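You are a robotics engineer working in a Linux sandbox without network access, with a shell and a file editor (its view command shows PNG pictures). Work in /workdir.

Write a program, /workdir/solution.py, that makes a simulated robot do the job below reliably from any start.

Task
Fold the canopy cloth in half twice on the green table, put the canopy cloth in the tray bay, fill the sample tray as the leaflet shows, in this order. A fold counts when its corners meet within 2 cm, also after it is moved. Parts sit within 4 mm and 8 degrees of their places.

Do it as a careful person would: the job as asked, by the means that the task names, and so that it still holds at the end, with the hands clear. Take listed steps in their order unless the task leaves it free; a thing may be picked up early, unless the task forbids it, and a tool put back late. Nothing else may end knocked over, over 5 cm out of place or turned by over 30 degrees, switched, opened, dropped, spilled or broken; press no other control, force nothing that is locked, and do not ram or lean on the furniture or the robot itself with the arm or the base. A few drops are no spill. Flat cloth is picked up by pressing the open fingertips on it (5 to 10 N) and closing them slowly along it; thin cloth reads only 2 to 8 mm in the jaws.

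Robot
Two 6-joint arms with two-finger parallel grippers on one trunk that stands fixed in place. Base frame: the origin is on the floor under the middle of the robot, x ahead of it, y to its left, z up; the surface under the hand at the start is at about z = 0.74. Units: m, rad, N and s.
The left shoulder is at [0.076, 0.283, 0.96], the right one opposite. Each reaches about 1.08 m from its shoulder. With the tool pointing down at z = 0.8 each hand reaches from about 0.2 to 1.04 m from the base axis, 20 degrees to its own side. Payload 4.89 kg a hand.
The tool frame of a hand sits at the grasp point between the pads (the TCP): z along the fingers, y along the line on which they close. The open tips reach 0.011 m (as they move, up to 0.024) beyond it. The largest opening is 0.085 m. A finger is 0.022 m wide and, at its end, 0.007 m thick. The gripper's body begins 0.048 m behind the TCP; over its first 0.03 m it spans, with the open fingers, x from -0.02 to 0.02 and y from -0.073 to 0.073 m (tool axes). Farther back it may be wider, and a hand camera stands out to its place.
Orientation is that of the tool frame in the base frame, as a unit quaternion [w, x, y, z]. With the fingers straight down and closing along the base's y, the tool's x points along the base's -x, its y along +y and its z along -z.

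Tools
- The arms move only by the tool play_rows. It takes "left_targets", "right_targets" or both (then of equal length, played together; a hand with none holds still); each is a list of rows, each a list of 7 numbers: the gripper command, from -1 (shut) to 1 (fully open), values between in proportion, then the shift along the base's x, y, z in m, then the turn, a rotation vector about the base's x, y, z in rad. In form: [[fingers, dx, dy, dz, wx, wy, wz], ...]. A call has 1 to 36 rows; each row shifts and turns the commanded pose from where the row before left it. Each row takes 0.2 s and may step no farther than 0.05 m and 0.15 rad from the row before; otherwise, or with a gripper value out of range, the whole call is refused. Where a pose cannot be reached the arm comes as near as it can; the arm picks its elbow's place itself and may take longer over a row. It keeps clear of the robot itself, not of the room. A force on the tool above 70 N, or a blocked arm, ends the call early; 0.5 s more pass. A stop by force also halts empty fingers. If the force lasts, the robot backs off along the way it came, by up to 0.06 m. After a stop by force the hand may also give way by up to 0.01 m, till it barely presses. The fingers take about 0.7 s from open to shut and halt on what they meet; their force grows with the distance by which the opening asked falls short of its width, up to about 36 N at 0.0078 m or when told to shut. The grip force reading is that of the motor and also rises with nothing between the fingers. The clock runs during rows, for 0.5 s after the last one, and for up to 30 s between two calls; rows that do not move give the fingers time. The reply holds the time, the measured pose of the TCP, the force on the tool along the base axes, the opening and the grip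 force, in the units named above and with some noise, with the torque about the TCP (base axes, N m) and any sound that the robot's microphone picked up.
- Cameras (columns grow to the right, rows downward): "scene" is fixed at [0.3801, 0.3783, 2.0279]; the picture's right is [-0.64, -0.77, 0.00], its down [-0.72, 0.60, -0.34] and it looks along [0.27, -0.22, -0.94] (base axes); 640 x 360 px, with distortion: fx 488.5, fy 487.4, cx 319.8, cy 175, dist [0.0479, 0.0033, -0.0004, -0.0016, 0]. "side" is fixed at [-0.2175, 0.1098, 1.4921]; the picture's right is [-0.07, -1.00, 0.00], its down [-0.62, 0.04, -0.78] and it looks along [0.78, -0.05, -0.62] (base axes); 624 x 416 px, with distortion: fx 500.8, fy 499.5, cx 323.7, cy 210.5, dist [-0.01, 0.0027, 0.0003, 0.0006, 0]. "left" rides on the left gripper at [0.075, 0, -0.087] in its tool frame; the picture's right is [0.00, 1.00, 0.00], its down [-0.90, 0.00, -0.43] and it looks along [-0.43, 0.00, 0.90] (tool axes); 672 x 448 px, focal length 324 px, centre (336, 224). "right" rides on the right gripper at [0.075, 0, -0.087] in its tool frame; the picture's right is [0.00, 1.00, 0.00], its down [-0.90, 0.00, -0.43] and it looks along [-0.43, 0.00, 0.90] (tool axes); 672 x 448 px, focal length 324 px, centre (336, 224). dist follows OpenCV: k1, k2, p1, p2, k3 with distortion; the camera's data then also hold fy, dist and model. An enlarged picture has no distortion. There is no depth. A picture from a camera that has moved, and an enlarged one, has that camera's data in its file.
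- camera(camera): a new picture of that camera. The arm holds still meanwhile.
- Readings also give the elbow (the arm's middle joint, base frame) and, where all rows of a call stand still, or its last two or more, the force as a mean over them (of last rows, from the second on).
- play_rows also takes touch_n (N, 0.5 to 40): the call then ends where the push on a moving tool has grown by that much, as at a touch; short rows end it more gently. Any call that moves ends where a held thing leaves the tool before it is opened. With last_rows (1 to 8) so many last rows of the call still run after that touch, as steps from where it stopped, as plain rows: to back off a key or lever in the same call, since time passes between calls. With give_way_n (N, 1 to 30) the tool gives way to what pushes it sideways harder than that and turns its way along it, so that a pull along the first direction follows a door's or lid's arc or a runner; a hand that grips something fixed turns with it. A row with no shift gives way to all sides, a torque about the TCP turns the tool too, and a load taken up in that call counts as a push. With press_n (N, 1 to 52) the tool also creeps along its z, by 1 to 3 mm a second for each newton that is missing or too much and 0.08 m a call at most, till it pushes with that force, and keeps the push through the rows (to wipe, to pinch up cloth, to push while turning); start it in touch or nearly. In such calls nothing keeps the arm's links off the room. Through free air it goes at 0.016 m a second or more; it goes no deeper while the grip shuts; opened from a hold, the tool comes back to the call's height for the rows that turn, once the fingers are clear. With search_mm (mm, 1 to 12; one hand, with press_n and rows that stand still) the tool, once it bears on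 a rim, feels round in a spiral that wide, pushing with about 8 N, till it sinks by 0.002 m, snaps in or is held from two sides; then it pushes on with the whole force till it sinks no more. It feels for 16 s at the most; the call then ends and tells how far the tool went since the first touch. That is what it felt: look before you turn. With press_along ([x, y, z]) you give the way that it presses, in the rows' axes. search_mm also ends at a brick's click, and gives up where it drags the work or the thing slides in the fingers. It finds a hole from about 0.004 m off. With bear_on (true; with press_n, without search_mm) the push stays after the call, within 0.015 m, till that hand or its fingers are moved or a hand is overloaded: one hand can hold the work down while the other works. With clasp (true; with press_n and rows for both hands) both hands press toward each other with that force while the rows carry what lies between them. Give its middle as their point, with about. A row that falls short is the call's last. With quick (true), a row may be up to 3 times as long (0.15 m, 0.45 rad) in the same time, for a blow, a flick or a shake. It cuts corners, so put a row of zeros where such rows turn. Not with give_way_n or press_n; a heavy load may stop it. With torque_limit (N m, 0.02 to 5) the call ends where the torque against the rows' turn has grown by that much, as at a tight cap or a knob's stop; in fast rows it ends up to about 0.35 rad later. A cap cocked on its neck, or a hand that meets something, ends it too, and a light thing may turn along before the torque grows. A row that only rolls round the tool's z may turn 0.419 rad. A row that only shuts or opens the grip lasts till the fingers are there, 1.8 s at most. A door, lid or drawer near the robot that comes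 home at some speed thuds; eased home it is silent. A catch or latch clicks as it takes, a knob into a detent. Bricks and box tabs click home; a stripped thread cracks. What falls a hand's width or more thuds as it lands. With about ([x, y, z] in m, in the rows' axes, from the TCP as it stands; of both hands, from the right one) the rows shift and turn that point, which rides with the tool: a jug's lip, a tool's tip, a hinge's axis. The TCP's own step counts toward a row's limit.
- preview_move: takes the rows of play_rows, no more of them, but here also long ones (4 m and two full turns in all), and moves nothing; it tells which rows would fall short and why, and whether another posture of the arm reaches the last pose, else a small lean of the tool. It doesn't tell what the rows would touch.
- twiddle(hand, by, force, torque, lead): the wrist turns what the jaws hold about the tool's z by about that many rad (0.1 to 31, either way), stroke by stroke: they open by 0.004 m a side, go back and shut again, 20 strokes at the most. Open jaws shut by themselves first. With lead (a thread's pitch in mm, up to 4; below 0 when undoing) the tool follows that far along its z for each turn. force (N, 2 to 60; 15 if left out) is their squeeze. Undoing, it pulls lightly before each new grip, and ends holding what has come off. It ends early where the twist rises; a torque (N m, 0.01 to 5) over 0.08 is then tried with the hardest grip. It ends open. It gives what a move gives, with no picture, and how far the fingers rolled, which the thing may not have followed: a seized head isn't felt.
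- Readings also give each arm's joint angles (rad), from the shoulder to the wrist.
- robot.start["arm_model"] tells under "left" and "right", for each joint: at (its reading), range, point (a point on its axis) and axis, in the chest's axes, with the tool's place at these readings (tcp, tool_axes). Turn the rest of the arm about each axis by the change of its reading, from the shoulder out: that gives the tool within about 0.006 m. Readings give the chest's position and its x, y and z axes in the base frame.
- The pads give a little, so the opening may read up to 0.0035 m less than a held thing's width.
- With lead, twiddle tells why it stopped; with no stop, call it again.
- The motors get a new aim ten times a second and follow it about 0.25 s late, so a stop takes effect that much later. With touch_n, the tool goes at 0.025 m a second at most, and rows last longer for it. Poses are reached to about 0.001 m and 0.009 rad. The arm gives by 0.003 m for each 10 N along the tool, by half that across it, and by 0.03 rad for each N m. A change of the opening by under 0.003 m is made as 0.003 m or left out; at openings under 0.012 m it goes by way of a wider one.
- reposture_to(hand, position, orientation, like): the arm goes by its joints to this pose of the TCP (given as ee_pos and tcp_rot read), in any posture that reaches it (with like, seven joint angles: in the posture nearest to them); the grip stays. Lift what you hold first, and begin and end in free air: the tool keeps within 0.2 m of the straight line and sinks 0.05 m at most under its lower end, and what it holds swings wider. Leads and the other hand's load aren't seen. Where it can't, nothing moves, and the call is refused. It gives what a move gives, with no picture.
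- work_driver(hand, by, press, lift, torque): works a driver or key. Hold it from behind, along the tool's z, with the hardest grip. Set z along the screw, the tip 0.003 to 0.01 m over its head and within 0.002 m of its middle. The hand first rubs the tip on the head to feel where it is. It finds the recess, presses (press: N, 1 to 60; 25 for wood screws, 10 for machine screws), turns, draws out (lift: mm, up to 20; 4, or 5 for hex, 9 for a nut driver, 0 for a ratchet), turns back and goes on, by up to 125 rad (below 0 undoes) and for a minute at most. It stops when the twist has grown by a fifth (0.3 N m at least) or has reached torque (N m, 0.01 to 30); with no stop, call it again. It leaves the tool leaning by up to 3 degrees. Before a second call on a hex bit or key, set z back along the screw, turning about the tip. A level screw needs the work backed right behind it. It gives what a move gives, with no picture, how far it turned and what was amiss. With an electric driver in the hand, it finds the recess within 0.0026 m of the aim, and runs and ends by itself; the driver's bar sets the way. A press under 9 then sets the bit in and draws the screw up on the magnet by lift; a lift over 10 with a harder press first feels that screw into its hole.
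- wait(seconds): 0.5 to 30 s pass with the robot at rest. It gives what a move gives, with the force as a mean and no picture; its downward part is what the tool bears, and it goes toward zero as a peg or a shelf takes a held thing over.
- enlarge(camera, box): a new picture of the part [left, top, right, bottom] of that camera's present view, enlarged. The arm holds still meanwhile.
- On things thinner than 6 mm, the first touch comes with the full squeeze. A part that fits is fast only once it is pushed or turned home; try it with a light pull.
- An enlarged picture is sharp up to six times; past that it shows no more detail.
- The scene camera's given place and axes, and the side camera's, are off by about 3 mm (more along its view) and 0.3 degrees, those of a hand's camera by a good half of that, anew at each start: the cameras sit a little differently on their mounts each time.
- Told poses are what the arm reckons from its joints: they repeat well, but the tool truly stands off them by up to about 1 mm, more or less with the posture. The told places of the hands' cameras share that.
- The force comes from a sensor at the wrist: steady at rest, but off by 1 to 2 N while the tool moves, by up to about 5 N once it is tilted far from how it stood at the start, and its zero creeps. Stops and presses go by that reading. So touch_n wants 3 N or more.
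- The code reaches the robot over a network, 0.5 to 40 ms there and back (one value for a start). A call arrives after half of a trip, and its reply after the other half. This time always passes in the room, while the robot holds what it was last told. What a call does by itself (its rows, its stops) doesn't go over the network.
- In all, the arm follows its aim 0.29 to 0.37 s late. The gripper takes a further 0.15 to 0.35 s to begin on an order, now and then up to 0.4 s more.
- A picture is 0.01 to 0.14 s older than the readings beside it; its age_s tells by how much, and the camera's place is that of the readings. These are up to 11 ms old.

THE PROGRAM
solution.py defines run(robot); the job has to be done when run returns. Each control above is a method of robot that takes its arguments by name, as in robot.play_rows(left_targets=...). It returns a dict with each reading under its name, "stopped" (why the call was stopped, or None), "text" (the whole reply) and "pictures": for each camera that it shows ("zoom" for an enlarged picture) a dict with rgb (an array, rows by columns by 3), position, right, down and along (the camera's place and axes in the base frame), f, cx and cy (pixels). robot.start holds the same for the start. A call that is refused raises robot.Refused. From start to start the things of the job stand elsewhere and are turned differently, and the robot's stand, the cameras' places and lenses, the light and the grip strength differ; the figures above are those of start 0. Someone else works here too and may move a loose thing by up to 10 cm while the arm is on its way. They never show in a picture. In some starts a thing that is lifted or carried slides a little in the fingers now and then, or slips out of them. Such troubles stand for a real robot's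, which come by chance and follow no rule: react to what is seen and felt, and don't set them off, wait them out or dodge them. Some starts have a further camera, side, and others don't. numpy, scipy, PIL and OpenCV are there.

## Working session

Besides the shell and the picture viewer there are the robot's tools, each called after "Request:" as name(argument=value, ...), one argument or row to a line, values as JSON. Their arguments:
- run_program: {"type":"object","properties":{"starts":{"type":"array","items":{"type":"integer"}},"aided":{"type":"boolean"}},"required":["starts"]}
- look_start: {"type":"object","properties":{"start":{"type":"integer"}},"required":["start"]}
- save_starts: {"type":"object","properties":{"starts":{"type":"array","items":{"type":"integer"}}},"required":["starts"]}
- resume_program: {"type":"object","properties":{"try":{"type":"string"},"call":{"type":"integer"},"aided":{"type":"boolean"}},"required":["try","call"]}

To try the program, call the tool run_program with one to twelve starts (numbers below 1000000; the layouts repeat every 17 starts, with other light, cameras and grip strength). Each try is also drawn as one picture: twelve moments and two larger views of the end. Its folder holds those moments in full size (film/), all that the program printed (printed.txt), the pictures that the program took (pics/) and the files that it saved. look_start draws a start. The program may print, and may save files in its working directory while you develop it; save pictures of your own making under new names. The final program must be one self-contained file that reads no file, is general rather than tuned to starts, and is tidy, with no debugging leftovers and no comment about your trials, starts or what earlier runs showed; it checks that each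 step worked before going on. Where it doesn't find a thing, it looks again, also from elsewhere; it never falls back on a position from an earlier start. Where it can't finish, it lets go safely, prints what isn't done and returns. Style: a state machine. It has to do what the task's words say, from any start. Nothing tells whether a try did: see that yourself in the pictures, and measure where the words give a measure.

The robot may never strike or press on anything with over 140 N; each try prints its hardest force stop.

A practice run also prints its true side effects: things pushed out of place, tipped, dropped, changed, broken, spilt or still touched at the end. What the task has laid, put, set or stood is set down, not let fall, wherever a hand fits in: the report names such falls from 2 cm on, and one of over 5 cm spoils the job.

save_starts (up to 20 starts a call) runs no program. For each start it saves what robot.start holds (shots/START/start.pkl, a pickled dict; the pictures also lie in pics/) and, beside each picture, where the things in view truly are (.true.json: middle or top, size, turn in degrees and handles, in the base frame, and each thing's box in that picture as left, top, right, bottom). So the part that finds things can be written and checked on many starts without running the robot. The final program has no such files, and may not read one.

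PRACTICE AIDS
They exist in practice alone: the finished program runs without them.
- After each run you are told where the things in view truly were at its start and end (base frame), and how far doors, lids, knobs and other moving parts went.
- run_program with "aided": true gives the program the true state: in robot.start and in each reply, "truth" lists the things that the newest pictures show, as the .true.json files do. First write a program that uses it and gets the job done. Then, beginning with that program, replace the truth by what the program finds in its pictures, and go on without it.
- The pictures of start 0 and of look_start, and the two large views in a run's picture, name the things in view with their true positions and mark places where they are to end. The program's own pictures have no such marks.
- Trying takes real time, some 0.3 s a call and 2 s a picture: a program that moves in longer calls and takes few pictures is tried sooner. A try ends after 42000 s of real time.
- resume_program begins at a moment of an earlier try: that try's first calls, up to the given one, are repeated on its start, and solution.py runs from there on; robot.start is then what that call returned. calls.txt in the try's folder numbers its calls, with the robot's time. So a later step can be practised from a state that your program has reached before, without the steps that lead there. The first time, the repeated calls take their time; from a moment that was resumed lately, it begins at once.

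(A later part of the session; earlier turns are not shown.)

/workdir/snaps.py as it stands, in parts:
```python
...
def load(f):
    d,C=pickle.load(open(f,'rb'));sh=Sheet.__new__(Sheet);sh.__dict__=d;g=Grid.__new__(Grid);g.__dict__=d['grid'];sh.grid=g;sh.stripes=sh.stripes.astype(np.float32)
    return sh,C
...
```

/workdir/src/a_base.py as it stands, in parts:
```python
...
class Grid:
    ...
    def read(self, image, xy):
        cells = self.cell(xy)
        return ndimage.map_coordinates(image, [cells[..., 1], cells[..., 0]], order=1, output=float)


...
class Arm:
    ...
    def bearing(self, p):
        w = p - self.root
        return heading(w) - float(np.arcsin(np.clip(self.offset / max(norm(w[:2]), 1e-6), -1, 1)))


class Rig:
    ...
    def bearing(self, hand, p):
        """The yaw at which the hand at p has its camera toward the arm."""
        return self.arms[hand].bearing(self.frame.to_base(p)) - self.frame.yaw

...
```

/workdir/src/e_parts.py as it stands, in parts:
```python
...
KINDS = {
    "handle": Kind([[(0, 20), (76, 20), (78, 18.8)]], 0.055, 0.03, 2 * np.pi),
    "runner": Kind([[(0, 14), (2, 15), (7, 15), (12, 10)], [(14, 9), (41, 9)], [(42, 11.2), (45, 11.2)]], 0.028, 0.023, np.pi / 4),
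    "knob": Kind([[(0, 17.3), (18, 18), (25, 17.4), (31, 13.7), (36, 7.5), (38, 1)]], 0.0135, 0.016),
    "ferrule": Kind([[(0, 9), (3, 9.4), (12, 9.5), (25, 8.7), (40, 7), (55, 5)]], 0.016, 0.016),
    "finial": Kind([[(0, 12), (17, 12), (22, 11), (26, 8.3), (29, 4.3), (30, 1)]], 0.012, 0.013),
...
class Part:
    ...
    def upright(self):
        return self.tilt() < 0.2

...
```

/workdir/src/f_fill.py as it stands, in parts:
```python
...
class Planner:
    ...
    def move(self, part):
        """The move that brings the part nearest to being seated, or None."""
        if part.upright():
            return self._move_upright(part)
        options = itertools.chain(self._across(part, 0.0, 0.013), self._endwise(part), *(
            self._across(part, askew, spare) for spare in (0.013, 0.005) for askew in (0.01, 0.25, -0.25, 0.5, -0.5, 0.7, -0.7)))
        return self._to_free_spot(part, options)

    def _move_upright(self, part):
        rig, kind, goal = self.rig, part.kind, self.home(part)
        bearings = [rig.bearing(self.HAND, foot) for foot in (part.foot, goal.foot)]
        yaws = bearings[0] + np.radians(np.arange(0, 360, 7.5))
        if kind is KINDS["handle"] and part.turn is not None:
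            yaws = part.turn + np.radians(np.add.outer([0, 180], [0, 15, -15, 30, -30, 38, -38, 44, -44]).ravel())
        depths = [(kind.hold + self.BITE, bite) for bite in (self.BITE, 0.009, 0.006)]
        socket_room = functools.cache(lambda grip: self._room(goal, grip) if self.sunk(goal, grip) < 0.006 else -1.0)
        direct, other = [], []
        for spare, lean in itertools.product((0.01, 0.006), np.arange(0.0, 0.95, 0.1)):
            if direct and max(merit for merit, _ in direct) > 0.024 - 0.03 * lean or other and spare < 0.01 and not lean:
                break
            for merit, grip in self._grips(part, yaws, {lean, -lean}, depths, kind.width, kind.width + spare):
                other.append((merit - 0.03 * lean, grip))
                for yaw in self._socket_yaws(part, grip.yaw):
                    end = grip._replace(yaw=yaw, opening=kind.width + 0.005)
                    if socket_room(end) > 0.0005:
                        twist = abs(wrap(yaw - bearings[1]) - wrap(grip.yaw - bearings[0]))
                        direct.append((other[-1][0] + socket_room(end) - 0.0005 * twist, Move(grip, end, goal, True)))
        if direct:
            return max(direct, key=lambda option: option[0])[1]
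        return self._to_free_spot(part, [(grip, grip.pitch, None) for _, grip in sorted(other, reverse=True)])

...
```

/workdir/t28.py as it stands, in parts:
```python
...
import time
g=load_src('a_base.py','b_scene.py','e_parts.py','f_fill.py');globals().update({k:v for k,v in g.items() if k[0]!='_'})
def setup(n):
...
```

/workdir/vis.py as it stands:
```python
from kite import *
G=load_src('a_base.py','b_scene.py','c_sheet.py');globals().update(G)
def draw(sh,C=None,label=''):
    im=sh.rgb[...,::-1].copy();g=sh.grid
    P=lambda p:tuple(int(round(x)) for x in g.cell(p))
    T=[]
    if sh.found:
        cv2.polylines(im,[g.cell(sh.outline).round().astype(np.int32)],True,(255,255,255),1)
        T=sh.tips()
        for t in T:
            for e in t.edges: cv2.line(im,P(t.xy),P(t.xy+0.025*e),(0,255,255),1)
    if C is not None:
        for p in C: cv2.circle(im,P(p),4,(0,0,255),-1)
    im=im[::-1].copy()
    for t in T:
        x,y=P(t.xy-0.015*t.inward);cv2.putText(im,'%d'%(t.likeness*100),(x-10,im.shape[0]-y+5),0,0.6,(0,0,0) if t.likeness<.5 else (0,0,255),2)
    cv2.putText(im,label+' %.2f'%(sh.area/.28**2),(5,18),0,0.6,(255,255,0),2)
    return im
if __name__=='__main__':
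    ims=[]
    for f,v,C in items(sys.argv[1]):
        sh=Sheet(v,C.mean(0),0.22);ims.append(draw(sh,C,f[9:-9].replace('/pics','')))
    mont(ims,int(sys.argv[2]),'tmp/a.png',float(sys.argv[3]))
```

```bash
cd /workdir/src; cat d_cloth.py
```

```text
# ---------------------------------------------------------------- handling the cloth

PINCH = 0.036
DOWN = [0.0, 0.0, -1.0]


class Grip:
    """A hand's pose on the cloth, which finger stays still (+1, -1 or 0 for neither) and its yaw for laying."""

    def __init__(self, pose, steady=0.0, lay_yaw=None):
        self.pose, self.steady, self.lay_yaw = pose, steady, lay_yaw


class ClothHands:
    """The ways in which the hands take, move and lay the cloth."""

    def __init__(self, rig, tray):
        self.rig, self.tray = rig, tray

    def right_edge(self):
        """How far toward the tray the cloth is laid."""
        return min(self.tray.place([-TRAY[0] / 2, y])[0] for y in (-TRAY[1] / 2, TRAY[1] / 2)) - 0.03

    def level(self, hand, xy, yaw, opening=PINCH, shift=0.0, splay=0.0):
        """The pose with both fingertips down at xy, from which the hand can shift along its jaws, or None."""
        rig = self.rig
        way = toward(yaw) * np.sign(np.cos(yaw - rig.bearing(hand, at(xy, 0))))
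        lean = splay * toward(yaw)
        for spot in (xy + shift * left_of(toward(yaw)), xy):
            pose = rig.tipped(hand, at(spot, 0.004), yaw, lean, way, opening, most=0.85 - norm(lean))
            if pose is None:
                return None
            lean = pose.lean
        pose = pose.moved(at(unit(lean) * min(norm(lean), 0.3) * 0.012, 0.009 * np.sin(norm(lean)) - 0.004))
        return pose if rig.room(hand, pose, opening) > 0.002 else None

    def hover(self, hand, pose, height):
        """The pose over the given one, leaning more if the reach asks for it."""
        tip = pose.p + finger_length(0.0) * pose.axes[:, 2] + height * UP
        return self.rig.tipped(hand, tip, pose.yaw, pose.lean) or pose.backed(height)

    def touch_down(self, poses):
        """Lowers each hand from just over its pose till it touches."""
        for hand, pose in poses.items():
            self.rig.go(hand, pose.moved(-0.008 * UP), touch_n=4)

    def work_jaws(self, grips, start, end, force):
        """Shuts or opens the fingers slowly while they press on the cloth."""
        rig = self.rig
        openings = [start, *np.linspace(start, end, 1 + round(abs(end - start) / 0.0065)), end, end]
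        for hand, grip in grips.items():
            steady = grip.steady * left_of(toward(rig.pose(hand).yaw))
            rig.play({hand: [rig.row(hand, at(steady * (before - after) / 2, 0), jaws=after)
                             for before, after in zip(openings, openings[1:])]}, press_n=force, press_along=DOWN)
            rig.jaws[hand] = end

    def approach(self, grips, opening=PINCH):
        self.rig.move({hand: [self.hover(hand, grip.pose, 0.14)] for hand, grip in grips.items()},
                      jaws={hand: opening for hand in grips})

    def come_down(self, poses):
        self.rig.move({hand: [pose.moved(0.04 * UP), pose.moved(0.014 * UP)] for hand, pose in poses.items()})
        self.touch_down(poses)

    def hold_down(self, hand):
        self.rig.play({hand: [self.rig.row(hand)] * 3}, press_n=8, press_along=DOWN, bear_on=True)

    def pinch(self, grips, force=7):
        """Pinches the cloth up from over it and lifts it a little; unless all hands hold it, they let go again."""
        rig = self.rig
        self.come_down({hand: grip.pose for hand, grip in grips.items()})
        self.work_jaws(grips, rig.jaws[next(iter(grips))], 0.0, force)
        rig.move({hand: [rig.pose(hand).moved(0.02 * UP)] for hand in grips}, speed=0.1)
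        held = self.holding(grips)
        if len(held) < len(grips):
            self.unpinch(held)
            self.leave(grips)
        return len(held) == len(grips)

    def holding(self, grips):
        return {hand: grip for hand, grip in grips.items() if self.rig.width(hand) > 0.0006}

    def unpinch(self, grips):
        """Sets the pinched cloth down and smooths each pinch out again, while the other hand holds it."""
        rig = self.rig
        for hand in grips:
            self.touch_down({hand: rig.pose(hand).moved(-rig.tip(hand)[2] * UP)})
        for hand, grip in grips.items():
            self.work_jaws({hand: grip}, 0.0, PINCH + 0.01, 4)
            outward = -grip.steady * left_of(toward(rig.pose(hand).yaw))
            if len(grips) > 1 and outward[0] * OUTWARD[hand] > 0.9:
                rig.go(hand, rig.pose(hand).moved(at(0.032 * outward, 0)), speed=0.04, press_n=3, press_along=DOWN)
                if hand == "left":
                    self.hold_down(hand)

    def leave(self, hands):
        rig = self.rig
        if any(rig.jaws[hand] < 0.018 for hand in hands):
            rig.set_jaws({hand: max(rig.jaws[hand], PINCH) for hand in hands})
        rig.move({hand: [self.hover(hand, rig.pose(hand), height) for height in (0.03, 0.12)] for hand in hands})

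    def slide(self, hand, sheet, opening, track):
        """Presses the open fingertips on the cloth's middle and takes it along a track of (xy, turn), if it can."""
        rig = self.rig
        track = [(sheet.middle, 0.0)] + track
        yaws = rig.bearing(hand, at(track[-1][0], 0)) - track[-1][1] / 2 + np.radians(np.arange(-75, 76, 15))

        def footing(k):
            soles = sheet.middle + np.outer([-1, 1], left_of(toward(yaws[k]))) * (opening / 2 + 0.003)
            return min(sheet.grid.read(sheet.depth, soles).min(), 0.025) - 0.001 * abs(k - 5)

        for k in sorted(range(len(yaws)), key=footing, reverse=True):
            poses = [self.level(hand, xy, yaws[k] + turn, opening) for xy, turn in track]
            if all(poses):
                break
        else:
            return False
        rig.go(hand, self.hover(hand, poses[0], 0.1), poses[0].moved(0.03 * UP), jaws=opening)
        rig.go(hand, poses[0].moved(-0.008 * UP), touch_n=3)
        lift = (rig.pose(hand).p - poses[0].p)[2]
        rig.go(hand, *[pose.moved(lift * UP) for pose in poses[1:]], speed=0.07, turn=0.6, press_n=3, press_along=DOWN)
        rig.go(hand, self.hover(hand, rig.pose(hand), 0.1))
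        return True

    def iron(self, corner, along, aside):
        """One hand holds an edge down while the other strokes it out to its corner, if they can."""
        rig = self.rig
        holder, stroker = HANDS if along @ [1.0, 0.3] < 0 else HANDS[::-1]
        poses = []
        for hand, distance in ((holder, 0.245), (stroker, 0.085), (stroker, -0.004)):
            tip = at(corner + distance * along + 0.014 * aside, 0.003)
            pose = rig.tipped(hand, tip, rig.bearing(hand, tip), (-0.2 * OUTWARD[hand], 0.0), most=0.7)
            if pose is None or rig.room(hand, pose) < 0.002:
                return False
            poses.append(pose)
        hold, first, last = poses
        if rig.apart({holder: hold, stroker: first}) < 0.13:
            return False
        lowest = max(first, last, key=lambda pose: norm(pose.lean))
        first, last = (lowest.placed(at(pose.p, lowest.p[2])) for pose in (first, last))
        self.approach({holder: Grip(hold), stroker: Grip(first)}, 0.0)
        self.come_down({holder: hold, stroker: first})
        self.hold_down(holder)
        rig.go(stroker, last.placed(at(last.p, rig.pose(stroker).p[2])), speed=0.05, press_n=3, press_along=DOWN)
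        rig.move({hand: [self.hover(hand, rig.pose(hand), height) for height in (0.03, 0.1)] for hand in HANDS})
        return True


class Spreader(ClothHands):
    """Opens the cloth out: both hands take the two likeliest corners, draw it taut and lay it."""

    FAR_EDGE = -0.03
    YAWS = ((90, 270), (180,))

    def __init__(self, rig, tray):
        super().__init__(rig, tray)
        self.known = []
        self.taken = []
        self.laid = False
        self.slid = None
        self.slides = 0
        self.misses = 0

    def advance(self, sheet):
        """One step toward a flat cloth; gives the place where the cloth then lies."""
        self._recall(sheet)
        pairs = self._pairs(sheet)
        for merit, a, b in pairs:
            if merit < pairs[0][0] - (0.15, 0.5, 9.0)[min(self.slides, 2)]:
                break
            grips = self._grips(sheet, a, b)
            if grips:
                return self._take(grips, dict(zip(HANDS, (a, b))))
        if pairs and self.slides < 2 and self._arrange(sheet, *pairs[0][1:]):
            return self.rig.tip("left")[:2]
        for tip in sorted(sheet.tips(), key=lambda t: -self._worth(t) - 3 * norm(t.xy - sheet.middle)):
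            grip = self._grip("left", sheet, tip, 0.0)
            if grip:
                return self._take({"left": grip}, {"left": tip})
        return None

    def _recall(self, sheet):
        """Brings what is known of the corners up to date: what trails behind a lay is nearly always one."""
        if self.slid:
            follow = self.slid[0].carried_to(sheet, self.slid[1])
            self.known = [(follow(xy), value) for xy, value in self.known]
            self.taken = [follow(xy) for xy in self.taken]
        if self.laid:
            free = [tip.xy for tip in sheet.tips() if all(norm(tip.xy - xy) > 0.09 for xy in self.taken)]
            if free:
                tail = max(free, key=lambda xy: min(norm(xy - held) for held in self.taken))
                depth = self.FAR_EDGE - tail[1]
                self.known += [(xy, 0.85 if xy is tail else 0.3 + 0.45 * ((self.FAR_EDGE - xy[1]) / depth) ** 4)
                               for xy in free if xy is tail or xy[1] < self.FAR_EDGE - 0.6 * depth]
        self.slid, self.laid = None, False

    def _worth(self, tip):
        """How likely the tip is one of the cloth's own corners."""
        near = [(norm(xy - tip.xy), value) for xy, value in self.known if norm(xy - tip.xy) < 0.045]
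        prior = min(near)[1] if near else np.interp(tip.angle, [0.9, 1.7, 2.3], [0.4, 0.15, 0.0])
        return float(max(prior, np.interp(tip.likeness, [0.4, 0.8], [0, 1]))) + 0.15 * tip.likeness

    def _pairs(self, sheet):
        """(merit, left tip, right tip), the best first."""
        found = []
        tips = sheet.tips()
        for a in tips:
            for b in tips:
                line = b.xy - a.xy
                if norm(line) < 0.13 or unit(left_of(line)) @ (sheet.middle - a.xy) > 0.015:
                    continue
                merit = self._worth(a) + self._worth(b) + 3 * min(norm(line), 0.26) - 0.06 * abs(heading(line))
                merit -= 0.7 * (norm(line) > 0.305)
                if self.taken and all(min(norm(tip.xy - xy) for xy in self.taken) < 0.05 for tip in (a, b)):
                    merit -= 0.1 if sheet.area > 0.8 * SIDE ** 2 else 0.9
                found.append((merit, a, b))
        return sorted(found, key=lambda pair: -pair[0])

    def _lay_spot(self, hand, yaw):
        """Where the hand lays its corner down when it stands at this yaw."""
        slant = abs(np.sin(yaw))
        x = self.right_edge() - np.interp(slant, [0.0, 0.7, 1.0], [0.013, 0.035, 0.07])
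        y = self.FAR_EDGE - np.interp(slant, [0.0, 0.7, 1.0], [0.032, 0.028, 0.012])
        return np.array([x - 0.19 * (hand == "left"), y])

    def _lay_yaws(self, hand):
        """Jaws along the held edge leave it smoothest; they turn from there only as the reach asks for it."""
        for yaws in self.YAWS:
            good = [yaw for yaw in np.radians(yaws) if self.level(hand, self._lay_spot(hand, yaw), yaw)]
            if good:
                return good
        return []

    def _grip(self, hand, sheet, tip, slant):
        """The pinch nearest to the tip that has both fingertips on the cloth, or None."""
        spots = Grid(tip.xy - 0.06, tip.xy + 0.06, 0.002).points()[..., :2].reshape(-1, 2)
        turn = slant + wrap(heading(tip.inward) - heading([-OUTWARD[hand], -1.0]) - slant)
        options = []
        for lay_yaw in self._lay_yaws(hand):
            for skew in np.radians([0, -15, 15, -30, 30, -45, 45]):
                yaw = lay_yaw + turn + skew
                soles = turned([(u, side * (PINCH / 2 + v)) for u in (-0.006, 0.006) for v in (0.0015, 0.0055)
                                for side in (-1, 1)], yaw)
                good = spots[sheet.grid.read(sheet.depth, spots[:, None] + soles).min(1) >= 0.0035 + 0.004 * self.misses]
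                roll = wrap(lay_yaw - self.rig.bearing(hand, at(self._lay_spot(hand, lay_yaw), 0))) + turn + skew
                if len(good) and abs(roll) < Rig.ROLL:
                    xy = good[np.linalg.norm(good - tip.xy, axis=1).argmin()]
                    cost = norm(xy - tip.xy) + 0.02 * abs(skew) * tip.likeness + 0.002 * abs(roll)
                    options.append((cost, xy, yaw, lay_yaw))
        for _, xy, yaw, lay_yaw in sorted(options, key=lambda option: option[0]):
            steady = np.sign((xy - tip.xy) @ left_of(toward(yaw)))
            pose = self.level(hand, xy, yaw, shift=steady * PINCH / 2)
            if pose and xy[1] > FRONT + 0.02:
                return Grip(pose, steady, lay_yaw)
        return None

    def _grips(self, sheet, a, b):
        slant = heading(b.xy - a.xy)
        if abs(slant) > 1.1:
            return None
        grips = {hand: self._grip(hand, sheet, tip, slant) for hand, tip in zip(HANDS, (a, b))}
        return grips if all(grips.values()) else None

    def _arrange(self, sheet, a, b):
        """Slides the cloth so that these tips lie where the hands can take them."""
        outline, edge = sheet.outline[::5] - sheet.middle, self.right_edge()

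        def excess(turn):
            return turned(outline, turn)[:, 0].max() - turned(b.xy - sheet.middle, turn)[0]

        square = -heading(b.xy - a.xy)
        turn = min(square - np.radians([0, 15, 30]), key=lambda t: excess(t) + 0.03 * abs(t - square))
        ends = turned([a.xy - sheet.middle, b.xy - sheet.middle], turn)
        goal = np.array([edge - min(max(excess(turn) - 0.02, 0), 0.02) - ends[1, 0],
                         min(self.FAR_EDGE - ends[:, 1].max(), -0.1)])
        track = []
        for share in np.linspace(0, 1, 9)[1:]:
            xy = sheet.middle + min(2 * share, 1) * (goal - sheet.middle)
            if share < 1:
                xy -= np.maximum(xy + turned(outline, share * turn).max(0) - [edge + 0.02, 0.07], 0)
            track.append((xy, share * (turn + np.clip(0.3 * turn, -0.4, 0.4) * sheet.area / SIDE ** 2)))
        if not self.slide("left", sheet, 0.075, track):
            return False
        self.slid, self.slides = (sheet, turn), self.slides + 1
        return True

    def _carry(self, grips, span, way, **options):
        """Takes the hands, span apart, along a way of (y from where they lay the cloth, z); gives those that hold."""
        rig = self.rig
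        spots = {hand: self._lay_spot(hand, grip.lay_yaw) for hand, grip in grips.items()}
        if len(grips) > 1:
            spots["left"][0] = spots["right"][0] - span
        paths = {}
        for hand, grip in grips.items():
            end = self.level(hand, spots[hand] + [0.0, way[-1][0]], grip.lay_yaw, shift=-grip.steady * 0.056)
            leans = [end.lean if end and z < 0.038 else (0.0, 0.0) for _, z in way]
            paths[hand] = [rig.tipped(hand, at(spots[hand] + [0.0, y], z), grip.lay_yaw, lean) or rig.pose(hand)
                           for (y, z), lean in zip(way, leans)]
        if not rig.move(paths, **options):
            rig.move({hand: path[-1:] for hand, path in paths.items()}, **options)
        return self.holding(grips)

    def _take(self, grips, tips):
        """Lifts the cloth by these tips, draws it taut and lays it out behind them."""
        rig = self.rig
        values = {hand: min(self._worth(tip), 1.0) for hand, tip in tips.items()}
        self.approach(grips)
        if not self.pinch(grips):
            self.misses = (self.misses + 1) % 3
            return np.mean([tip.xy for tip in tips.values()], 0) - [0.0, 0.08]
        span = max(norm(rig.tip("left") - rig.tip("right")) - 0.01, 0.13)
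        rig.move({hand: [self.hover(hand, rig.pose(hand), 0.14)] for hand in grips})
        both = len(self._carry(grips, span, [(-0.12, 0.32), (-0.22, 0.32)])) > 1
        if both:
            rig.go("left", rig.pose("left").moved([span - 0.38, 0, 0]), touch_n=4)
            span = rig.tip("right")[0] - rig.tip("left")[0] - 0.003
        short = both * float(np.interp(span, [0.26, 0.32], [0.0, 0.06]))
        if both and min(values.values()) > 0.5 and span < 0.275:
            way = [(-0.34, 0.31), (-0.335, 0.13), (-0.28, 0.06), (-0.15, 0.04)]
        else:
            way = [(-0.26, 0.29 - short), (-0.21, 0.22 - short), (-0.06 - short, 0.06)]
        held = self._carry(grips, span, way + [(0.008 - short, 0.036), (-short, 0.018)], speed=0.14)
        spots = {hand: rig.tip(hand)[:2] + [0.03 * OUTWARD[hand], 0.02] for hand in held}
        self.unpinch(held)
        self.leave(grips)
        self.slides, self.misses, self.laid = 0, 0, bool(held)
        self.known = [(xy, 0.9 * values[hand]) for hand, xy in spots.items()]
        self.taken = list(spots.values()) or [tip.xy for tip in tips.values()]
        return np.array([self.right_edge() - 0.15, -0.16])


class Folder(ClothHands):
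    """Folds the cloth in half by lifting it at its middle line with both hands and laying it down on one side."""

    INSET = 0.016
    SPLAY = 0.24
    YAWS = {"left": 0.0, "right": np.pi}

    def grips(self, sheet, opening):
        """Pinches just inside the middles of the left and right edges, or None."""
        corners = sheet.corners()
        middles = {"left": (corners[3] + corners[0]) / 2, "right": (corners[1] + corners[2]) / 2}
        line = middles["right"] - middles["left"]
        splay = self.SPLAY * (norm(line) < 0.2)
        poses = {hand: self.level(hand, xy - self.INSET * OUTWARD[hand] * unit(line), heading(line) + self.YAWS[hand],
                                  opening, splay=splay) for hand, xy in middles.items()}
        if abs(heading(line)) > 0.4 or not all(poses.values()):
            return None
        return {hand: Grip(pose) for hand, pose in poses.items()}

    def fold(self, sheet, opening, force):
        """False if the cloth was not lifted."""
        rig, grips = self.rig, self.grips(sheet, opening)
        width = sheet.sides()[[0, 2]].mean()
        right = self.right_edge() - self.INSET
        xs = {"left": right - width + 2 * self.INSET + 0.003, "right": right}
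        paths = {hand: self._lay_poses(hand, x, self.SPLAY * (width < 0.2)) for hand, x in xs.items()}
        if not grips or not all(paths.values()):
            return False
        self.approach(grips, opening)
        for hand, grip in grips.items():
            view = rig.view(hand)
            if not sheet.unmoved(view):
                return False
            grip.pose = self._centred(grip.pose, sheet, view)
        if not self.pinch(grips, force):
            return False
        rig.move({hand: [self.hover(hand, rig.pose(hand), 0.155), path[0]] for hand, path in paths.items()}, speed=0.12)
        rig.move({hand: path[1:-1] for hand, path in paths.items()}, speed=0.09)
        rig.set_jaws({hand: 0.025 for hand in grips})
        rig.move({hand: [path[-1], self.hover(hand, path[-1], 0.1)] for hand, path in paths.items()}, speed=0.12)
        return True

    def _lay_poses(self, hand, x, splay):
        """The hand's way along -y, tipping the ridge over as far as reach and room allow, or None."""
        rig, yaw = self.rig, self.YAWS[hand]
        way = [(-0.08, 0.17, 0.2), (-0.1, 0.135, 0.3), (-0.22, 0.03, 0.7), (-0.27, 0.008, 0.8), (-0.305, 0.04, 0.8)]
        for most in np.arange(0.8, 0.05, -0.05):
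            poses = [rig.tipped(hand, [x, y, z], yaw, splay * toward(yaw) + [0.0, min(lean, most)], most=0.55)
                     for y, z, lean in way]
            if all(pose and rig.room(hand, pose, 0.025) > 0.002 for pose in poses):
                return poses
        return None

    def _centred(self, pose, sheet, view):
        """The pose shifted along its jaws onto the cloth's middle line, which runs just beside a stripe."""
        way, spot = left_of(toward(pose.yaw)), (pose.p + finger_length(PINCH) * pose.axes[:, 2])[:2]
        beside = np.sign(sheet.stripe_offset(sheet.corners().mean(0), way, 0.05)) * np.ptp(STRIPE_INSETS) / 2
        shift = Sheet(view, spot, 0.1, self.tray).stripe_offset(spot + beside * way, way)
        return pose.moved(at(np.clip(shift, -0.01, 0.01) * way, 0))

    def swing(self, sheet, turn, goal):
        """Slides the folded cloth to where it has room, turns it there till it is square to the table, and on to goal."""
        corners = sheet.corners()
        turn -= heading(corners[1] + corners[2] - corners[0] - corners[3])
        off = sheet.middle - corners.mean(0)
        reach = np.linalg.norm(corners - sheet.middle, axis=1).max()
        pivot = np.array([min(goal[0], self.right_edge() + 0.02 - reach), max(goal[1], FRONT + reach)])
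        track = [(pivot, share * turn) for share in np.linspace(0, 1, 5)] if abs(turn) > 0.4 else []
        return self.slide("left", sheet, 0.075, track + [(goal + turned(off, turn), turn)])


class Scooper(ClothHands):
    """Takes all layers of the folded cloth by an end that stands out over the table's front."""

    OVERHANG = 0.022
    GAP = 0.003
    TO_CORNER = 0.02
    FLAT = 1.3

    @staticmethod
    def _resting(tip, yaw, lean, opening):
        """The pose with the jaws one over the other and the lower fingertip at tip."""
        pose = Pose(tip, yaw, lean)
        lower = pose.axes[:, 1] * -np.sign(pose.axes[2, 1])
        return pose.moved(-finger_length(opening) * pose.axes[:, 2] - opening / 2 * lower)

    def _work_upper_jaw(self, hand, tip, yaw, lean, openings):
        """Takes the jaws through these openings while the lower fingertip stays at tip."""
        rig = self.rig
        steps = [rig.pose(hand).p] + [self._resting(tip, yaw, lean, opening).p for opening in openings]
        rig.jaws[hand] = openings[-1]
        rig.play({hand: [rig.row(hand, b - a, jaws=opening) for a, b, opening in zip(steps, steps[1:], openings)]
                  + [rig.row(hand)] * 2})

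    def scoop(self, hand, x, front, yaw):
        """Sweeps the drooping layers up with the lower finger and shuts the jaws; False if they hold nothing."""
        rig, y = self.rig, front - self.GAP
        way = [(0.06, 0.1, 0.8), (0.065, 0.0, 1.15), (0.04, -0.04, self.FLAT), (0.0, -0.04, self.FLAT),
               (0.0, -0.022, self.FLAT), (0.007, -0.003, self.FLAT), (0.0, -0.003, self.FLAT)]
        poses = [self._resting([x, y - back, z], yaw, (0.0, lean), JAW_MAX) for back, z, lean in way]
        rig.make_way(hand, poses[0], JAW_MAX)
        rig.go(hand, *poses[1:3])
        rig.go(hand, poses[3], speed=0.08)
        rig.go(hand, *poses[4:], speed=0.03)
        self._work_upper_jaw(hand, [x, y - 0.001, -0.001], yaw, (0.0, self.FLAT), np.linspace(JAW_MAX, 0.0, 9)[1:])
        if rig.width(hand) > 0.001:
            return True
        rig.set_jaws({hand: JAW_MAX})
        rig.go(hand, *poses[1::-1])
        return False

    def let_go(self, hand):
        """Opens the jaws a little and draws the lower finger out from under the cloth."""
        rig = self.rig
        pose = rig.pose(hand)
        self._work_upper_jaw(hand, rig.tip(hand), pose.yaw, pose.lean, [0.008, 0.016])
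        out = rig.pose(hand).moved(at(-0.03 * unit(pose.lean), 0.0))
        rig.go(hand, *[self.hover(hand, out, height) for height in (0.022, 0.1)], speed=0.1)

    def fold_place(self):
        """The x at which the left hand reaches farthest over the table's front."""
        root = self.rig.frame.from_base(self.rig.arms["left"].root)
        return float(np.clip(root[0] + 0.255, -0.2, self.right_edge() - 0.075))

    def fold(self, sheet, front, length):
        """Turns the strip's near half over onto its far half; False if it was not lifted."""
        rig, hand, yaw = self.rig, "left", np.pi
        corners = sheet.corners()
        x = corners[:2, 0].mean() + 0.003
        held = length - (corners[2:, 1].mean() - front) - self.GAP
        if not self.scoop(hand, x, front, yaw):
            return False
        to_corner, radius = np.array([corners[1, 0] - x - 0.003, held]), length / 2 - held
        end = Frame([corners[2, 0], front + 0.008 + length / 2, 0.0], 0.0)

        def over(back, z, lean):
            tip = end.to_base([-to_corner[0], -back, z])
            return self._resting(tip, yaw + end.yaw, turned([0.0, lean], end.yaw), 0.0)

        def arc(degrees, slack):
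            angle = np.radians(degrees)
            back, z = (radius - slack) * toward(angle) + [length / 2, 0.0]
            return over(back, z, np.clip(np.pi / 2 - angle - 0.3 * (degrees < 60), -most, 0.85))

        most = next((lean for lean in np.arange(0.9, 0.3, -0.05) if rig.reaches(hand, over(held, 0.011, -lean - 0.04))), 0.3)
        rig.go(hand, arc(14, 0.0), speed=0.08)
        rig.go(hand, *[arc(degrees, 0.004) for degrees in (25, 45, 70, 90)], speed=0.1)
        end = strip_end(rig.view(hand), end)
        rig.go(hand, *[arc(degrees, 0.007) for degrees in (110, 130, 150)], speed=0.08)
        rig.go(hand, over(held, 0.011, -most), speed=0.05)
        self.let_go(hand)
        return True

    def carrier(self):
        """The hand that reaches the bay with the least stretch."""
        return min(HANDS, key=lambda hand: self.rig.posture(hand, Pose(self.tray.place(BAY, 0.1), 0.0, (0.0, 0.5))).stretch)

    def _lay_poses(self, hand, yaw, x, near, length):
        """The way on which the hanging packet is laid with its held end at near, as flat as there is room for."""
        rig, turn = self.rig, self.tray.frame.yaw
        for last in np.arange(0.9, 0.45, -0.05):
            way = [(0.115, length + 0.07, 0.5), (0.11, length + 0.005, 0.5), (0.04, 0.055, (0.5 + last) / 2), (0.0, 0.018, last)]
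            poses = [rig.tipped(hand, self.tray.place([x, near + y], z), yaw + turn, turned([0.0, lean], turn))
                     for y, z, lean in way]
            if all(poses) and min(rig.room(hand, pose, 0.018, ["tray"]) for pose in poses) > 0.008:
                return poses
        return None

    def stow(self, sheet, front, depth):
        """Lays the packet in the bay; False if it was not lifted."""
        rig, hand, yaw = self.rig, self.carrier(), np.pi
        corners = sheet.corners()
        x, y = corners[:, 0].mean() - self.TO_CORNER, front - self.GAP
        held = depth - (corners[2:, 1].mean() - y)
        lift = [rig.tipped(hand, [x, y + on, z], yaw, (0.0, lean)) for on, z, lean in ((0.015, 0.05, 1.2), (0.08, 0.19, 0.5))]
        lay = self._lay_poses(hand, yaw, BAY[0] - self.TO_CORNER, BAY[1] - depth / 2 + held + 0.005, depth - held)
        if not lay or not all(lift) or not self.scoop(hand, x, front, yaw):
            return False
        if rig.go(hand, *lift, lay[0], speed=0.12) and rig.go(hand, *lay[1:], speed=0.06):
            self.let_go(hand)
        else:
            self.leave([hand])
        return True

    def pat(self, spot):
        """Presses the packet in the bay flat at one place."""
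        rig, hand = self.rig, self.carrier()
        pose = rig.tipped(hand, at(spot, FLOOR + 0.004), self.tray.frame.yaw + np.pi / 2)
        rig.go(hand, self.hover(hand, pose, 0.06), pose.moved(0.02 * UP), jaws=0.0)
        rig.go(hand, pose.moved(-0.004 * UP), touch_n=5)
        rig.go(hand, self.hover(hand, pose, 0.06))
```

```bash
cd /workdir; python3 - <<'E'
import json,glob
f=sorted(glob.glob('shots/6/pics/*scene*.true.json'))[0]
T=json.load(open(f))
for t in (T if isinstance(T,list) else T.get('things',T)):
    if 'handle' in t['name']: print(t)
E
ls runs/029_start6 | head -50; cat vw.py; cat fake3.py
```

```text
{'name': 'red sample handle', 'centre': [0.823, -0.316, 0.779], 'size': [0.042, 0.04, 0.078], 'yaw': 77.0, 'tilt': 0, 'foot_top_z': [0.74, 0.818], 'box': [259, 116, 275, 133]}
{'name': 'black sample handle', 'centre': [0.977, -0.372, 0.779], 'size': [0.042, 0.04, 0.078], 'yaw': 117.0, 'tilt': 0, 'foot_top_z': [0.74, 0.818], 'box': [205, 120, 224, 137]}
{'name': 'blue sample handle', 'centre': [1.109, -0.384, 0.779], 'size': [0.042, 0.04, 0.078], 'yaw': 71.0, 'tilt': 0, 'foot_top_z': [0.74, 0.818], 'box': [163, 133, 184, 150]}
{'name': 'yellow sample handle', 'centre': [0.832, -0.481, 0.779], 'size': [0.042, 0.04, 0.078], 'yaw': 143.0, 'tilt': 0, 'foot_top_z': [0.74, 0.818], 'box': [235, 69, 252, 89]}
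calls.txt
film
film.png
notes.txt
pics
printed.txt
solution.py
view_003_left.pkl
view_004_left.pkl
view_006_left.pkl
view_008_left.pkl
view_010_left.pkl
view_012_left.pkl
view_015_right.pkl
view_017_right.pkl
view_019_right.pkl
view_021_right.pkl
view_023_right.pkl
view_025_right.pkl
view_027_right.pkl
view_029_right.pkl
view_030_right.pkl
view_037_right.pkl
view_044_right.pkl
view_045_right.pkl
view_053_right.pkl
view_055_right.pkl
view_057_right.pkl
view_059_right.pkl
view_060_right.pkl
view_073_right.pkl
view_074_right.pkl
view_081_right.pkl
view_088_right.pkl
view_089_right.pkl
view_091_right.pkl
view_092_right.pkl
view_105_right.pkl
view_106_right.pkl
view_113_right.pkl
view_121_right.pkl
view_122_right.pkl
view_129_right.pkl
view_136_right.pkl
view_137_right.pkl
view_144_right.pkl
view_151_right.pkl
view_152_right.pkl
view_159_right.pkl
view_167_right.pkl
# vw.py cols scale file... : crops of saved views around the cloth, truth corners numbered
from vis import *
def loadv(f):
    d,T,yaw,P=pickle.load(open(f,'rb'));v=View.__new__(View);v.__dict__=d;v.rgb=cv2.imdecode(d['rgb'],1);v.free=cv2.imdecode(d['free'],0);return v,T,P
if __name__=='__main__':
    ims=[]
    for f in sys.argv[3:]:
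        v,T,P=loadv(f);im=v.rgb[...,::-1].copy()
        if 'canopy cloth' in T and 'own_corners' in T['canopy cloth']:
            for k,p in enumerate(v.pixel(T['canopy cloth']['own_corners'])):
                p=tuple(int(x) for x in p);cv2.circle(im,p,3,(0,0,255),1);cv2.putText(im,str(k),(p[0]+5,p[1]),0,0.5,(0,255,255),1)
        cv2.putText(im,f.split('runs/')[-1][:-4],(5,18),0,0.55,(255,255,0),1);ims.append(im)
    mont(ims,int(sys.argv[1]),'tmp/a.png',float(sys.argv[2]))
# dry run of the parts phase with a crude render: python3 fake3.py START
from fake import *
g={};exec(compile(open('/workdir/solution.py').read(),'solution.py','exec'),g)
os.makedirs('/workdir/tmp/f'+sys.argv[1],exist_ok=True);os.chdir('/workdir/tmp/f'+sys.argv[1])
RGB=dict(red=(170,30,35),black=(25,25,28),blue=(25,55,150),yellow=(190,160,20),white=(200,200,200),brown=(95,58,40),pink=(220,130,175),gold=(110,90,15),silver=(170,170,170),teal=(20,120,130))
for n in map(int,sys.argv[1:]):
    F=g['Frame'](*table(n));TF=g['Frame']([.225,-.118,0],0);TT={k.replace(' sample',''):t for k,t in start_truth(n).items()}
    PP=[g['Part'](*p) for p in g['LEAFLET']]
    for p in PP: p.foot=g['at'](F.from_base(TT[p.name]['centre']),0);p.axes=R.from_euler('z',np.radians(TT[p.name]['yaw'])-F.yaw).as_matrix()
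    for k in eval(os.environ.get('LIE','[]')): q=PP[k].posed(g['at'](PP[k].foot,PP[k].kind.radius),R.from_euler('yz',[np.pi/2,k*2.1+n]).as_matrix());PP[k].take_pose(q)
    held=[None]
    def render(d):
        v=g['View'](d,F);u=np.stack(np.meshgrid(np.arange(672),np.arange(448)),-1);ins=g['inside'];P=v.ground(u);im=np.zeros((448,672,3),np.uint8)+70
        im[ins(P,(1.2,.68))]=(110,150,105);im[ins(P,(.42,.3),(.05,.26))]=220
        Q=TF.from_base(v.ground(u,.018));im[ins(Q,(.212,.37))]=(60,63,72);im[ins(Q,(.2,.182),(0,-.0875))]=130
        im[ins(Q,(.0966,.0118),(0,-.1709))]=210
        for c,r in g['SOCKETS']: im[np.linalg.norm(Q[...,:2]-c,axis=-1)<r]=50
        for p in sorted(PP,key=lambda p:-np.linalg.norm(p.foot-v.eye)):
            if ((p.points()-v.eye)@v.axes[2]).min()<.02: continue
            for piece in p.kind.pieces:
                cv2.fillConvexPoly(im,cv2.convexHull((np.clip(v.pixel(p.placed(piece)),-9999,9999)*16).astype(np.int32)),RGB[p.colour],cv2.LINE_AA,4)
            if p.kind.period==2*np.pi and (v.eye-p.placed([0,0,.078]))@p.axes[:,2]>0:
                C=g['CLIP'];W=np.vstack([C[::-1]*[1,-1],C]);cv2.polylines(im,[(np.clip(v.pixel(p.placed(np.c_[W,np.full(len(W),.077)])),-9999,9999)*16).astype(np.int32)],False,(255,255,255),max(1,int(v.focal[0]/300)),cv2.LINE_AA,4)
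        return cv2.GaussianBlur(im,(0,0),.7)
    fk=Fake(n,render);fk.st['left_width']=fk.st['right_width']=.085
    old=fk.play_rows
    def pr(**k):
        a=J.rig.pose('right');t=k.pop('touch_n',None)
        r=old(**k)
        if J.rig.frame.yaw and 'right_targets' in k:
            J.rig.last=r;tip=J.rig.tip('right');w=fk.st['right_width'];b=J.rig.pose('right');h=held[0]
            if h: M=b.axes@a.axes.T;h.foot=b.p+M@(h.foot-a.p);h.axes=M@h.axes
            if h and w>h.kind.width: h.foot[2]+=max(0,(.005 if J.move.seats else 0)-h.points()[:,2].min());held[0]=None
            for p in PP:
                if not held[0] and np.linalg.norm(p.middle()-tip)<.03 and w<p.kind.width-.005: held[0]=p
            if held[0]: fk.st['right_width']=r['right_width']=held[0].kind.width-.002
            if not J.rig.reaches('right',b): print('   unreachable',J.now,b.p,np.array(J.rig.posture('right',b)[:3]))
        return r
    fk.play_rows=pr
    J=g['DJob'](fk);print('start',n);J.run(stop=('inspect_flat',));L=eval(os.environ.get('LIE','[]'));P=J.filler.parts;P[:]=[P[k] for k in L]+[p for k,p in enumerate(P) if k not in L];nx=J.next_part;J.next_part=lambda:J.finish if L and sum(p.seated for p in P)>=len(L) else nx();J.next_part.__name__='next_part';J.run(J.survey);print(round(fk.st['time']),'s',J.rig.n,'calls')
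```

```bash
cd /workdir/src; python3 - <<'E'
s=open('f_fill.py').read()
s=s.replace('''        if part.upright():
            return self._move_upright(part)
''','''        if part.upright():
            any_yaw = self.rig.bearing(self.HAND, part.foot) + np.radians(np.arange(0, 360, 7.5))
            if part.kind is not KINDS["handle"] or part.turn is None:
                return self._move_upright(part, any_yaw)
            off_button = part.turn + np.radians(np.add.outer([0, 180], [0, 15, -15, 30, -30, 38, -38, 44, -44]).ravel())
            return self._move_upright(part, off_button) or self._move_upright(part, any_yaw)
''')
s=s.replace('''    def _move_upright(self, part):''','''    def _move_upright(self, part, yaws):''')
s=s.replace('''        yaws = bearings[0] + np.radians(np.arange(0, 360, 7.5))
        if kind is KINDS["handle"] and part.turn is not None:
            yaws = part.turn + np.radians(np.add.outer([0, 180], [0, 15, -15, 30, -30, 38, -38, 44, -44]).ravel())
''','')
s=s.replace("np.arange(0.0, 0.95, 0.1)):","[*np.arange(0.0, 0.55, 0.1), *np.arange(0.6, 0.97, 0.04)]):")
open('f_fill.py','w').write(s)
s=open('d_cloth.py').read()
import re
s=re.sub(r'\bGrip\b','Pinch',s)
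open('d_cloth.py','w').write(s)
E
cd ..; grep -n "Pinch" src/*.py | head -20; (python3 t28.py up 6 12 2 > tmp/a.txt &  python3 t28.py up 11 4 10 13 > tmp/b.txt; wait); cat tmp/a.txt tmp/b.txt
```

```text
src/d_cloth.py:9:class Pinch:
src/d_cloth.py:71:        """Pinches the cloth up from over it and lifts it a little; unless all hands hold it, they let go again."""
src/d_cloth.py:143:        self.approach({holder: Pinch(hold), stroker: Pinch(first)}, 0.0)
src/d_cloth.py:256:                return Pinch(pose, steady, lay_yaw)
src/d_cloth.py:342:        """Pinches just inside the middles of the left and right edges, or None."""
src/d_cloth.py:351:        return {hand: Pinch(pose) for hand, pose in poses.items()}
6 11s S S0.2 AS S S S S S0.3 S S S S0.4
12 12s S S AS S0.2 S S S S S S S S
2 10s S0.2 AS S0.3 S S S S S S S S S
11 14s S S S0.4 S S S S S S0.8 S S0.2 S
4 17s S AS S S S0.3 S S S S0.4 S S S
10 7s S S0.2 S0.2 AS S S S S S S S S
13 8s AS S S S0.1 S S S S0.4 S S S S
```

```bash
cd /workdir; ./build.sh a_base.py b_scene.py c_sheet.py d_cloth.py e_parts.py f_fill.py g_job.py dbg.py; (timeout 500 python3 fake3.py 6 > tmp/a.txt 2>&1 & LIE='[1,4,7]' timeout 500 python3 fake3.py 2 > tmp/b.txt 2>&1; wait); cat tmp/a.txt tmp/b.txt; grep -v "^[0-9]* [0-9]* r \[" tmp/f2/notes.txt | cut -c1-200 | tail -70
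```

```text
start 6

survey .pSEpS|.pS|.pA.pSEpS|.pS|.pS|.pS|.pS|.pS|.pSA survey .pS|.pSA survey .pS|.pS|.pSA survey .pS| finish
404 s 403 calls
start 2

Not done: the black handle and the parts after it are not in the tray
survey .? survey Ep? survey Ep? survey Ep? survey Ep? survey Ep? survey Ep? survey Ep? survey Ep? survey Ep? survey finish
386 s 270 calls
187 265   ! 
189 271   ! 
191 273   ! 
193 275   ! 
194 275 TRAY True [ 224.1 -114.2    0. ] -0.01 true [ 224.1 -114.3   12. ]
194 275 SURVEY black handle [-2.  -4.3 -0. ]; black runner [-63.4 244.4   0.5]; pink knob [ 0.2 -0.1 -0. ]; red handle [-0.3 -0.2 -0. ]; blue handle [-0.2 -0.4 -0. ]; yellow handle [ 0.1  0.1 -0. ]; w
194 275 STATE next_part 
194 275 STATE examine_part 
195 281   ! 
198 285   ! 
201 289   ! 
204 294   ! 
206 294 EXAMINE black handle True 0.98 [ -2.3  -3.2 -19.1] turn93 tilt90/0 [451. 162.  20.] [-0.577 -0.817 -0.001]
206 294 PLAN black handle 0.7s NONE
206 294 STATE pick_part 
206 294 STATE lose_track 
206 294 STATE survey 
207 295   ! 
208 298   ! 
210 299   ! 
212 301   ! 
214 307   ! 
216 308   ! 
218 311   ! 
219 311 TRAY True [ 224.1 -114.2    0. ] -0.01 true [ 224.1 -114.3   12. ]
219 311 SURVEY black handle [-2.  -4.3 -0. ]; black runner [-63.4 244.4   0.5]; pink knob [ 0.2 -0.1 -0. ]; red handle [-0.3 -0.2 -0. ]; blue handle [-0.2 -0.4 -0. ]; yellow handle [ 0.1  0.1 -0. ]; w
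219 311 STATE next_part 
219 311 STATE examine_part 
220 317   ! 
223 321   ! 
226 325   ! 
229 330   ! 
231 330 EXAMINE black handle True 0.98 [ -2.3  -3.2 -19.1] turn93 tilt90/0 [451. 162.  20.] [-0.577 -0.817 -0.001]
231 330 PLAN black handle 0.7s NONE
231 330 STATE pick_part 
231 330 STATE lose_track 
231 330 STATE survey 
232 331   ! 
233 334   ! 
235 335   ! 
237 337   ! 
239 343   ! 
241 344   ! 
243 346   ! 
244 346 TRAY True [ 224.1 -114.2    0. ] -0.01 true [ 224.1 -114.3   12. ]
244 346 SURVEY black handle [-2.  -4.3 -0. ]; black runner [-63.4 244.4   0.5]; pink knob [ 0.2 -0.1 -0. ]; red handle [-0.3 -0.2 -0. ]; blue handle [-0.2 -0.4 -0. ]; yellow handle [ 0.1  0.1 -0. ]; w
244 346 STATE next_part 
244 346 STATE examine_part 
245 353   ! 
248 357   ! 
251 361   ! 
254 366   ! 
256 366 EXAMINE black handle True 0.98 [ -2.3  -3.2 -19.1] turn93 tilt90/0 [451. 162.  20.] [-0.577 -0.817 -0.001]
256 366 PLAN black handle 0.8s NONE
256 366 STATE pick_part 
256 366 STATE lose_track 
256 366 STATE survey 
257 367   ! 
258 370   ! 
260 371   ! 
262 373   ! 
264 379   ! 
266 380   ! 
268 382   ! 
269 382 TRAY True [ 224.1 -114.2    0. ] -0.01 true [ 224.1 -114.3   12. ]
269 382 SURVEY black handle [-2.  -4.3 -0. ]; black runner [-63.4 244.4   0.5]; pink knob [ 0.2 -0.1 -0. ]; red handle [-0.3 -0.2 -0. ]; blue handle [-0.2 -0.4 -0. ]; yellow handle [ 0.1  0.1 -0. ]; w
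269 382 STATE next_part 
269 382 STATE finish 
270 386 l [-489. -429.  311.] F[0. 0. 0.] w85.0 r [ 575. -399.  312.] F[0. 0. 0.] w85.0 []
270 386   ! 
```

```bash
cd /workdir; grep -v "^[0-9]* [0-9]* r \[" tmp/f6/notes.txt | grep -v "  ! $" | grep -v STATE | cut -c1-200 | sed -n '1,22p;60,100p'
```

```text
1 1 l [ -25. -388.  308.] F[0. 0. 0.] w85.0 r [ 477. -424.  308.] F[0. 0. 0.] w85.0 []
2 3 l [  53. -233.  487.] F[0. 0. 0.] w85.0 r [ 553. -411.  311.] F[0. 0. 0.] w85.0 []
5 6 l [ 198. -247.  329.] F[0. 0. 0.] w85.0 []
7 8 l [ 248. -225.  156.] F[0. 0. 0.] w85.0 []
9 11 l [ 234. -192.  158.] F[0. 0. 0.] w85.0 []
11 14 l [ 201. -187.  156.] F[0. 0. 0.] w85.0 []
13 18 l [-510. -427.  312.] F[0. 0. 0.] w85.0 []
28 38 SURVEY red handle [-0.2 -0.2 -0. ]; black handle [-0. -0. -0.]; blue handle [-0.2 -0.2 -0. ]; yellow handle [-0.9 -0.  -0. ]; black runner [-0.  -0.2  0.5]; white runner [-0.1  0.2  0.5]; brown 
28 38 PLAN red handle 0.3s [6.505 0.    0.067 0.012 0.04  0.05 ] [0.523 0.   ] seat tilt0
31 40 SIGHT red handle True 0.92 [-0. -0. -0.] turn0 [ 375. -121.    0.]
31 40 PLAN red handle 0.1s [6.571 0.    0.067 0.012 0.04  0.05 ] [2.093 0.   ] seat tilt0
35 43 PICK red handle True w38.0
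35 43 WAY 0.1s 26 [[375, -121, 98], [351, -137, 122], [325, -145, 122], [297, -146, 122], [269, -147, 116], [240, -149, 116], [212, -150, 116], [184, -151, 116], [155, -152, 122]]
38 48 TRAY True [ 224.1 -122.1    0. ] -0.04 true [  58.3 -944.  -740. ]
38 48 HELD red handle [-226.   -23.8   44. ] turn0
40 49 INSERT red handle True [ 0.  0. -4.]
46 53 SIGHT red handle True 0.92 [-231.4  -28.     5. ] turn103 [ 144. -149.    5.]
46 53 TRAY True [ 224.2 -122.1    0. ] -0.08 true [  58.3 -944.  -740. ]
55 65 EXAMINE red handle True 0.92 [-231.4  -27.9    5. ] turn103 [ 144. -149.    5.] [0. 0. 1.]
55 65 PLAN red handle 0.1s [3.944 0.    0.067 0.012 0.04  0.05 ] [-2.34  0.  ] seat tilt0
59 68 PICK red handle True w38.0
59 68 WAY 0.0s 2 [[144, -149, 122], [149, -145, 122]]
139 148 HELD blue handle [-194.3 -309.8  103. ] turn109
141 151 INSERT blue handle True [ 0.  0. -4.]
147 155 SIGHT blue handle True 0.82 [-194.5 -309.9    5. ] turn110 [ 249. -145.    5.]
147 155 TRAY True [ 223.9 -122.2    0. ] 0.01 true [  58.3 -944.  -740. ]
147 155 PLAN yellow handle 0.3s [1.973 0.    0.067 0.012 0.04  0.05 ] [2.618 0.   ] seat tilt0
150 157 SIGHT yellow handle True 0.94 [-0. -0. -0.] turn0 [ 540. -112.    0.]
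150 157 PLAN yellow handle 0.3s [7.967 0.    0.067 0.012 0.04  0.05 ] [2.339 0.   ] seat tilt0
154 161 PICK yellow handle True w38.0
154 161 WAY 0.1s 21 [[540, -112, 98], [508, -125, 98], [471, -129, 128], [434, -132, 128], [397, -135, 103], [360, -139, 122], [323, -143, 122]]
157 165 TRAY True [ 224.  -122.2    0. ] -0.06 true [  58.3 -944.  -740. ]
157 165 HELD yellow handle [-241.1  -32.7   44. ] turn0
159 166 INSERT yellow handle True [ 0.  0. -4.]
165 170 SIGHT yellow handle True 0.95 [-243.9  -32.9    5. ] turn38 [ 296. -145.    5.]
165 170 TRAY True [ 223.8 -122.2    0. ] 0.04 true [  58.3 -944.  -740. ]
165 170 PLAN black runner 0.3s [2.109 0.    0.04  0.012 0.022 0.032] [1.571 0.   ] seat tilt0
168 172 SIGHT black runner True 0.99 [-0.   0.   0.5] turn-7 [438. -72.   0.]
168 172 PLAN black runner 0.6s [1.586 0.    0.04  0.012 0.022 0.032] [1.602 0.   ] seat tilt0
171 173 SIGHT black runner True 0.98 [-0.   0.   0.5] turn-2 [438. -72.   0.]
171 173 PLAN black runner 0.6s [1.586 0.    0.04  0.012 0.022 0.032] [1.504 0.   ] seat tilt0
175 176 PICK black runner True w20.4
175 176 WAY 0.1s 25 [[438, -72, 71], [416, -110, 71], [390, -144, 71], [357, -174, 95], [324, -200, 95], [280, -202, 89], [236, -203, 89], [193, -204, 89], [149, -205, 89]]
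178 181 TRAY True [ 224.2 -122.2    0. ] -0.07 true [  58.3 -944.  -740. ]
178 181 HELD black runner [-289.3 -132.9   38.5] turn-2
180 182 INSERT black runner True [ 0. -0. -4.]
186 186 SIGHT black runner True 0.73 [-288.8 -132.6    5.5] turn-21 [ 149. -205.    5.]
186 186 TRAY True [ 224.2 -122.1    0. ] -0.06 true [  58.3 -944.  -740. ]
186 186 PLAN white runner 0.2s [7.494 0.    0.04  0.012 0.022 0.032] [1.57 0.  ] seat tilt0
189 188 SIGHT white runner True 0.95 [0.  0.  0.5] turn13 [ 400. -317.    0.]
189 188 PLAN white runner 0.8s [7.232 0.    0.04  0.012 0.022 0.032] [7.856 0.   ] seat tilt0
193 192 PICK white runner True w20.4
193 192 WAY 0.1s 15 [[400, -317, 71], [395, -295, 71], [385, -276, 71], [369, -261, 71], [352, -247, 95], [334, -233, 95], [317, -219, 95], [299, -205, 95]]
196 195 TRAY True [ 224.  -122.2    0. ] -0.05 true [  58.3 -944.  -740. ]
196 195 HELD white runner [-100.8  112.1   44.5] turn13
198 196 INSERT white runner True [ 0. -0. -4.]
204 200 SIGHT white runner True 0.99 [-103.6  112.1    5.5] turn-18 [ 296. -205.    5.]
204 200 TRAY True [ 223.9 -122.1    0. ] -0.02 true [  58.3 -944.  -740. ]
204 200 PLAN brown knob 0.7s [1.472 0.    0.026 0.012 0.036 0.046] [2.356 0.   ] seat tilt0
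207 202 SIGHT brown knob True 0.96 [-0. -0. -0.] [ 410. -219.    0.]
207 202 PLAN brown knob 0.7s [1.472 0.    0.026 0.012 0.036 0.046] [2.356 0.   ] seat tilt0
211 205 PICK brown knob True w34.0
211 205 WAY 0.1s 22 [[410, -219, 56], [379, -235, 56], [349, -250, 80], [317, -260, 80], [283, -260, 74], [254, -245, 74], [226, -225, 74], [199, -205, 74]]
```

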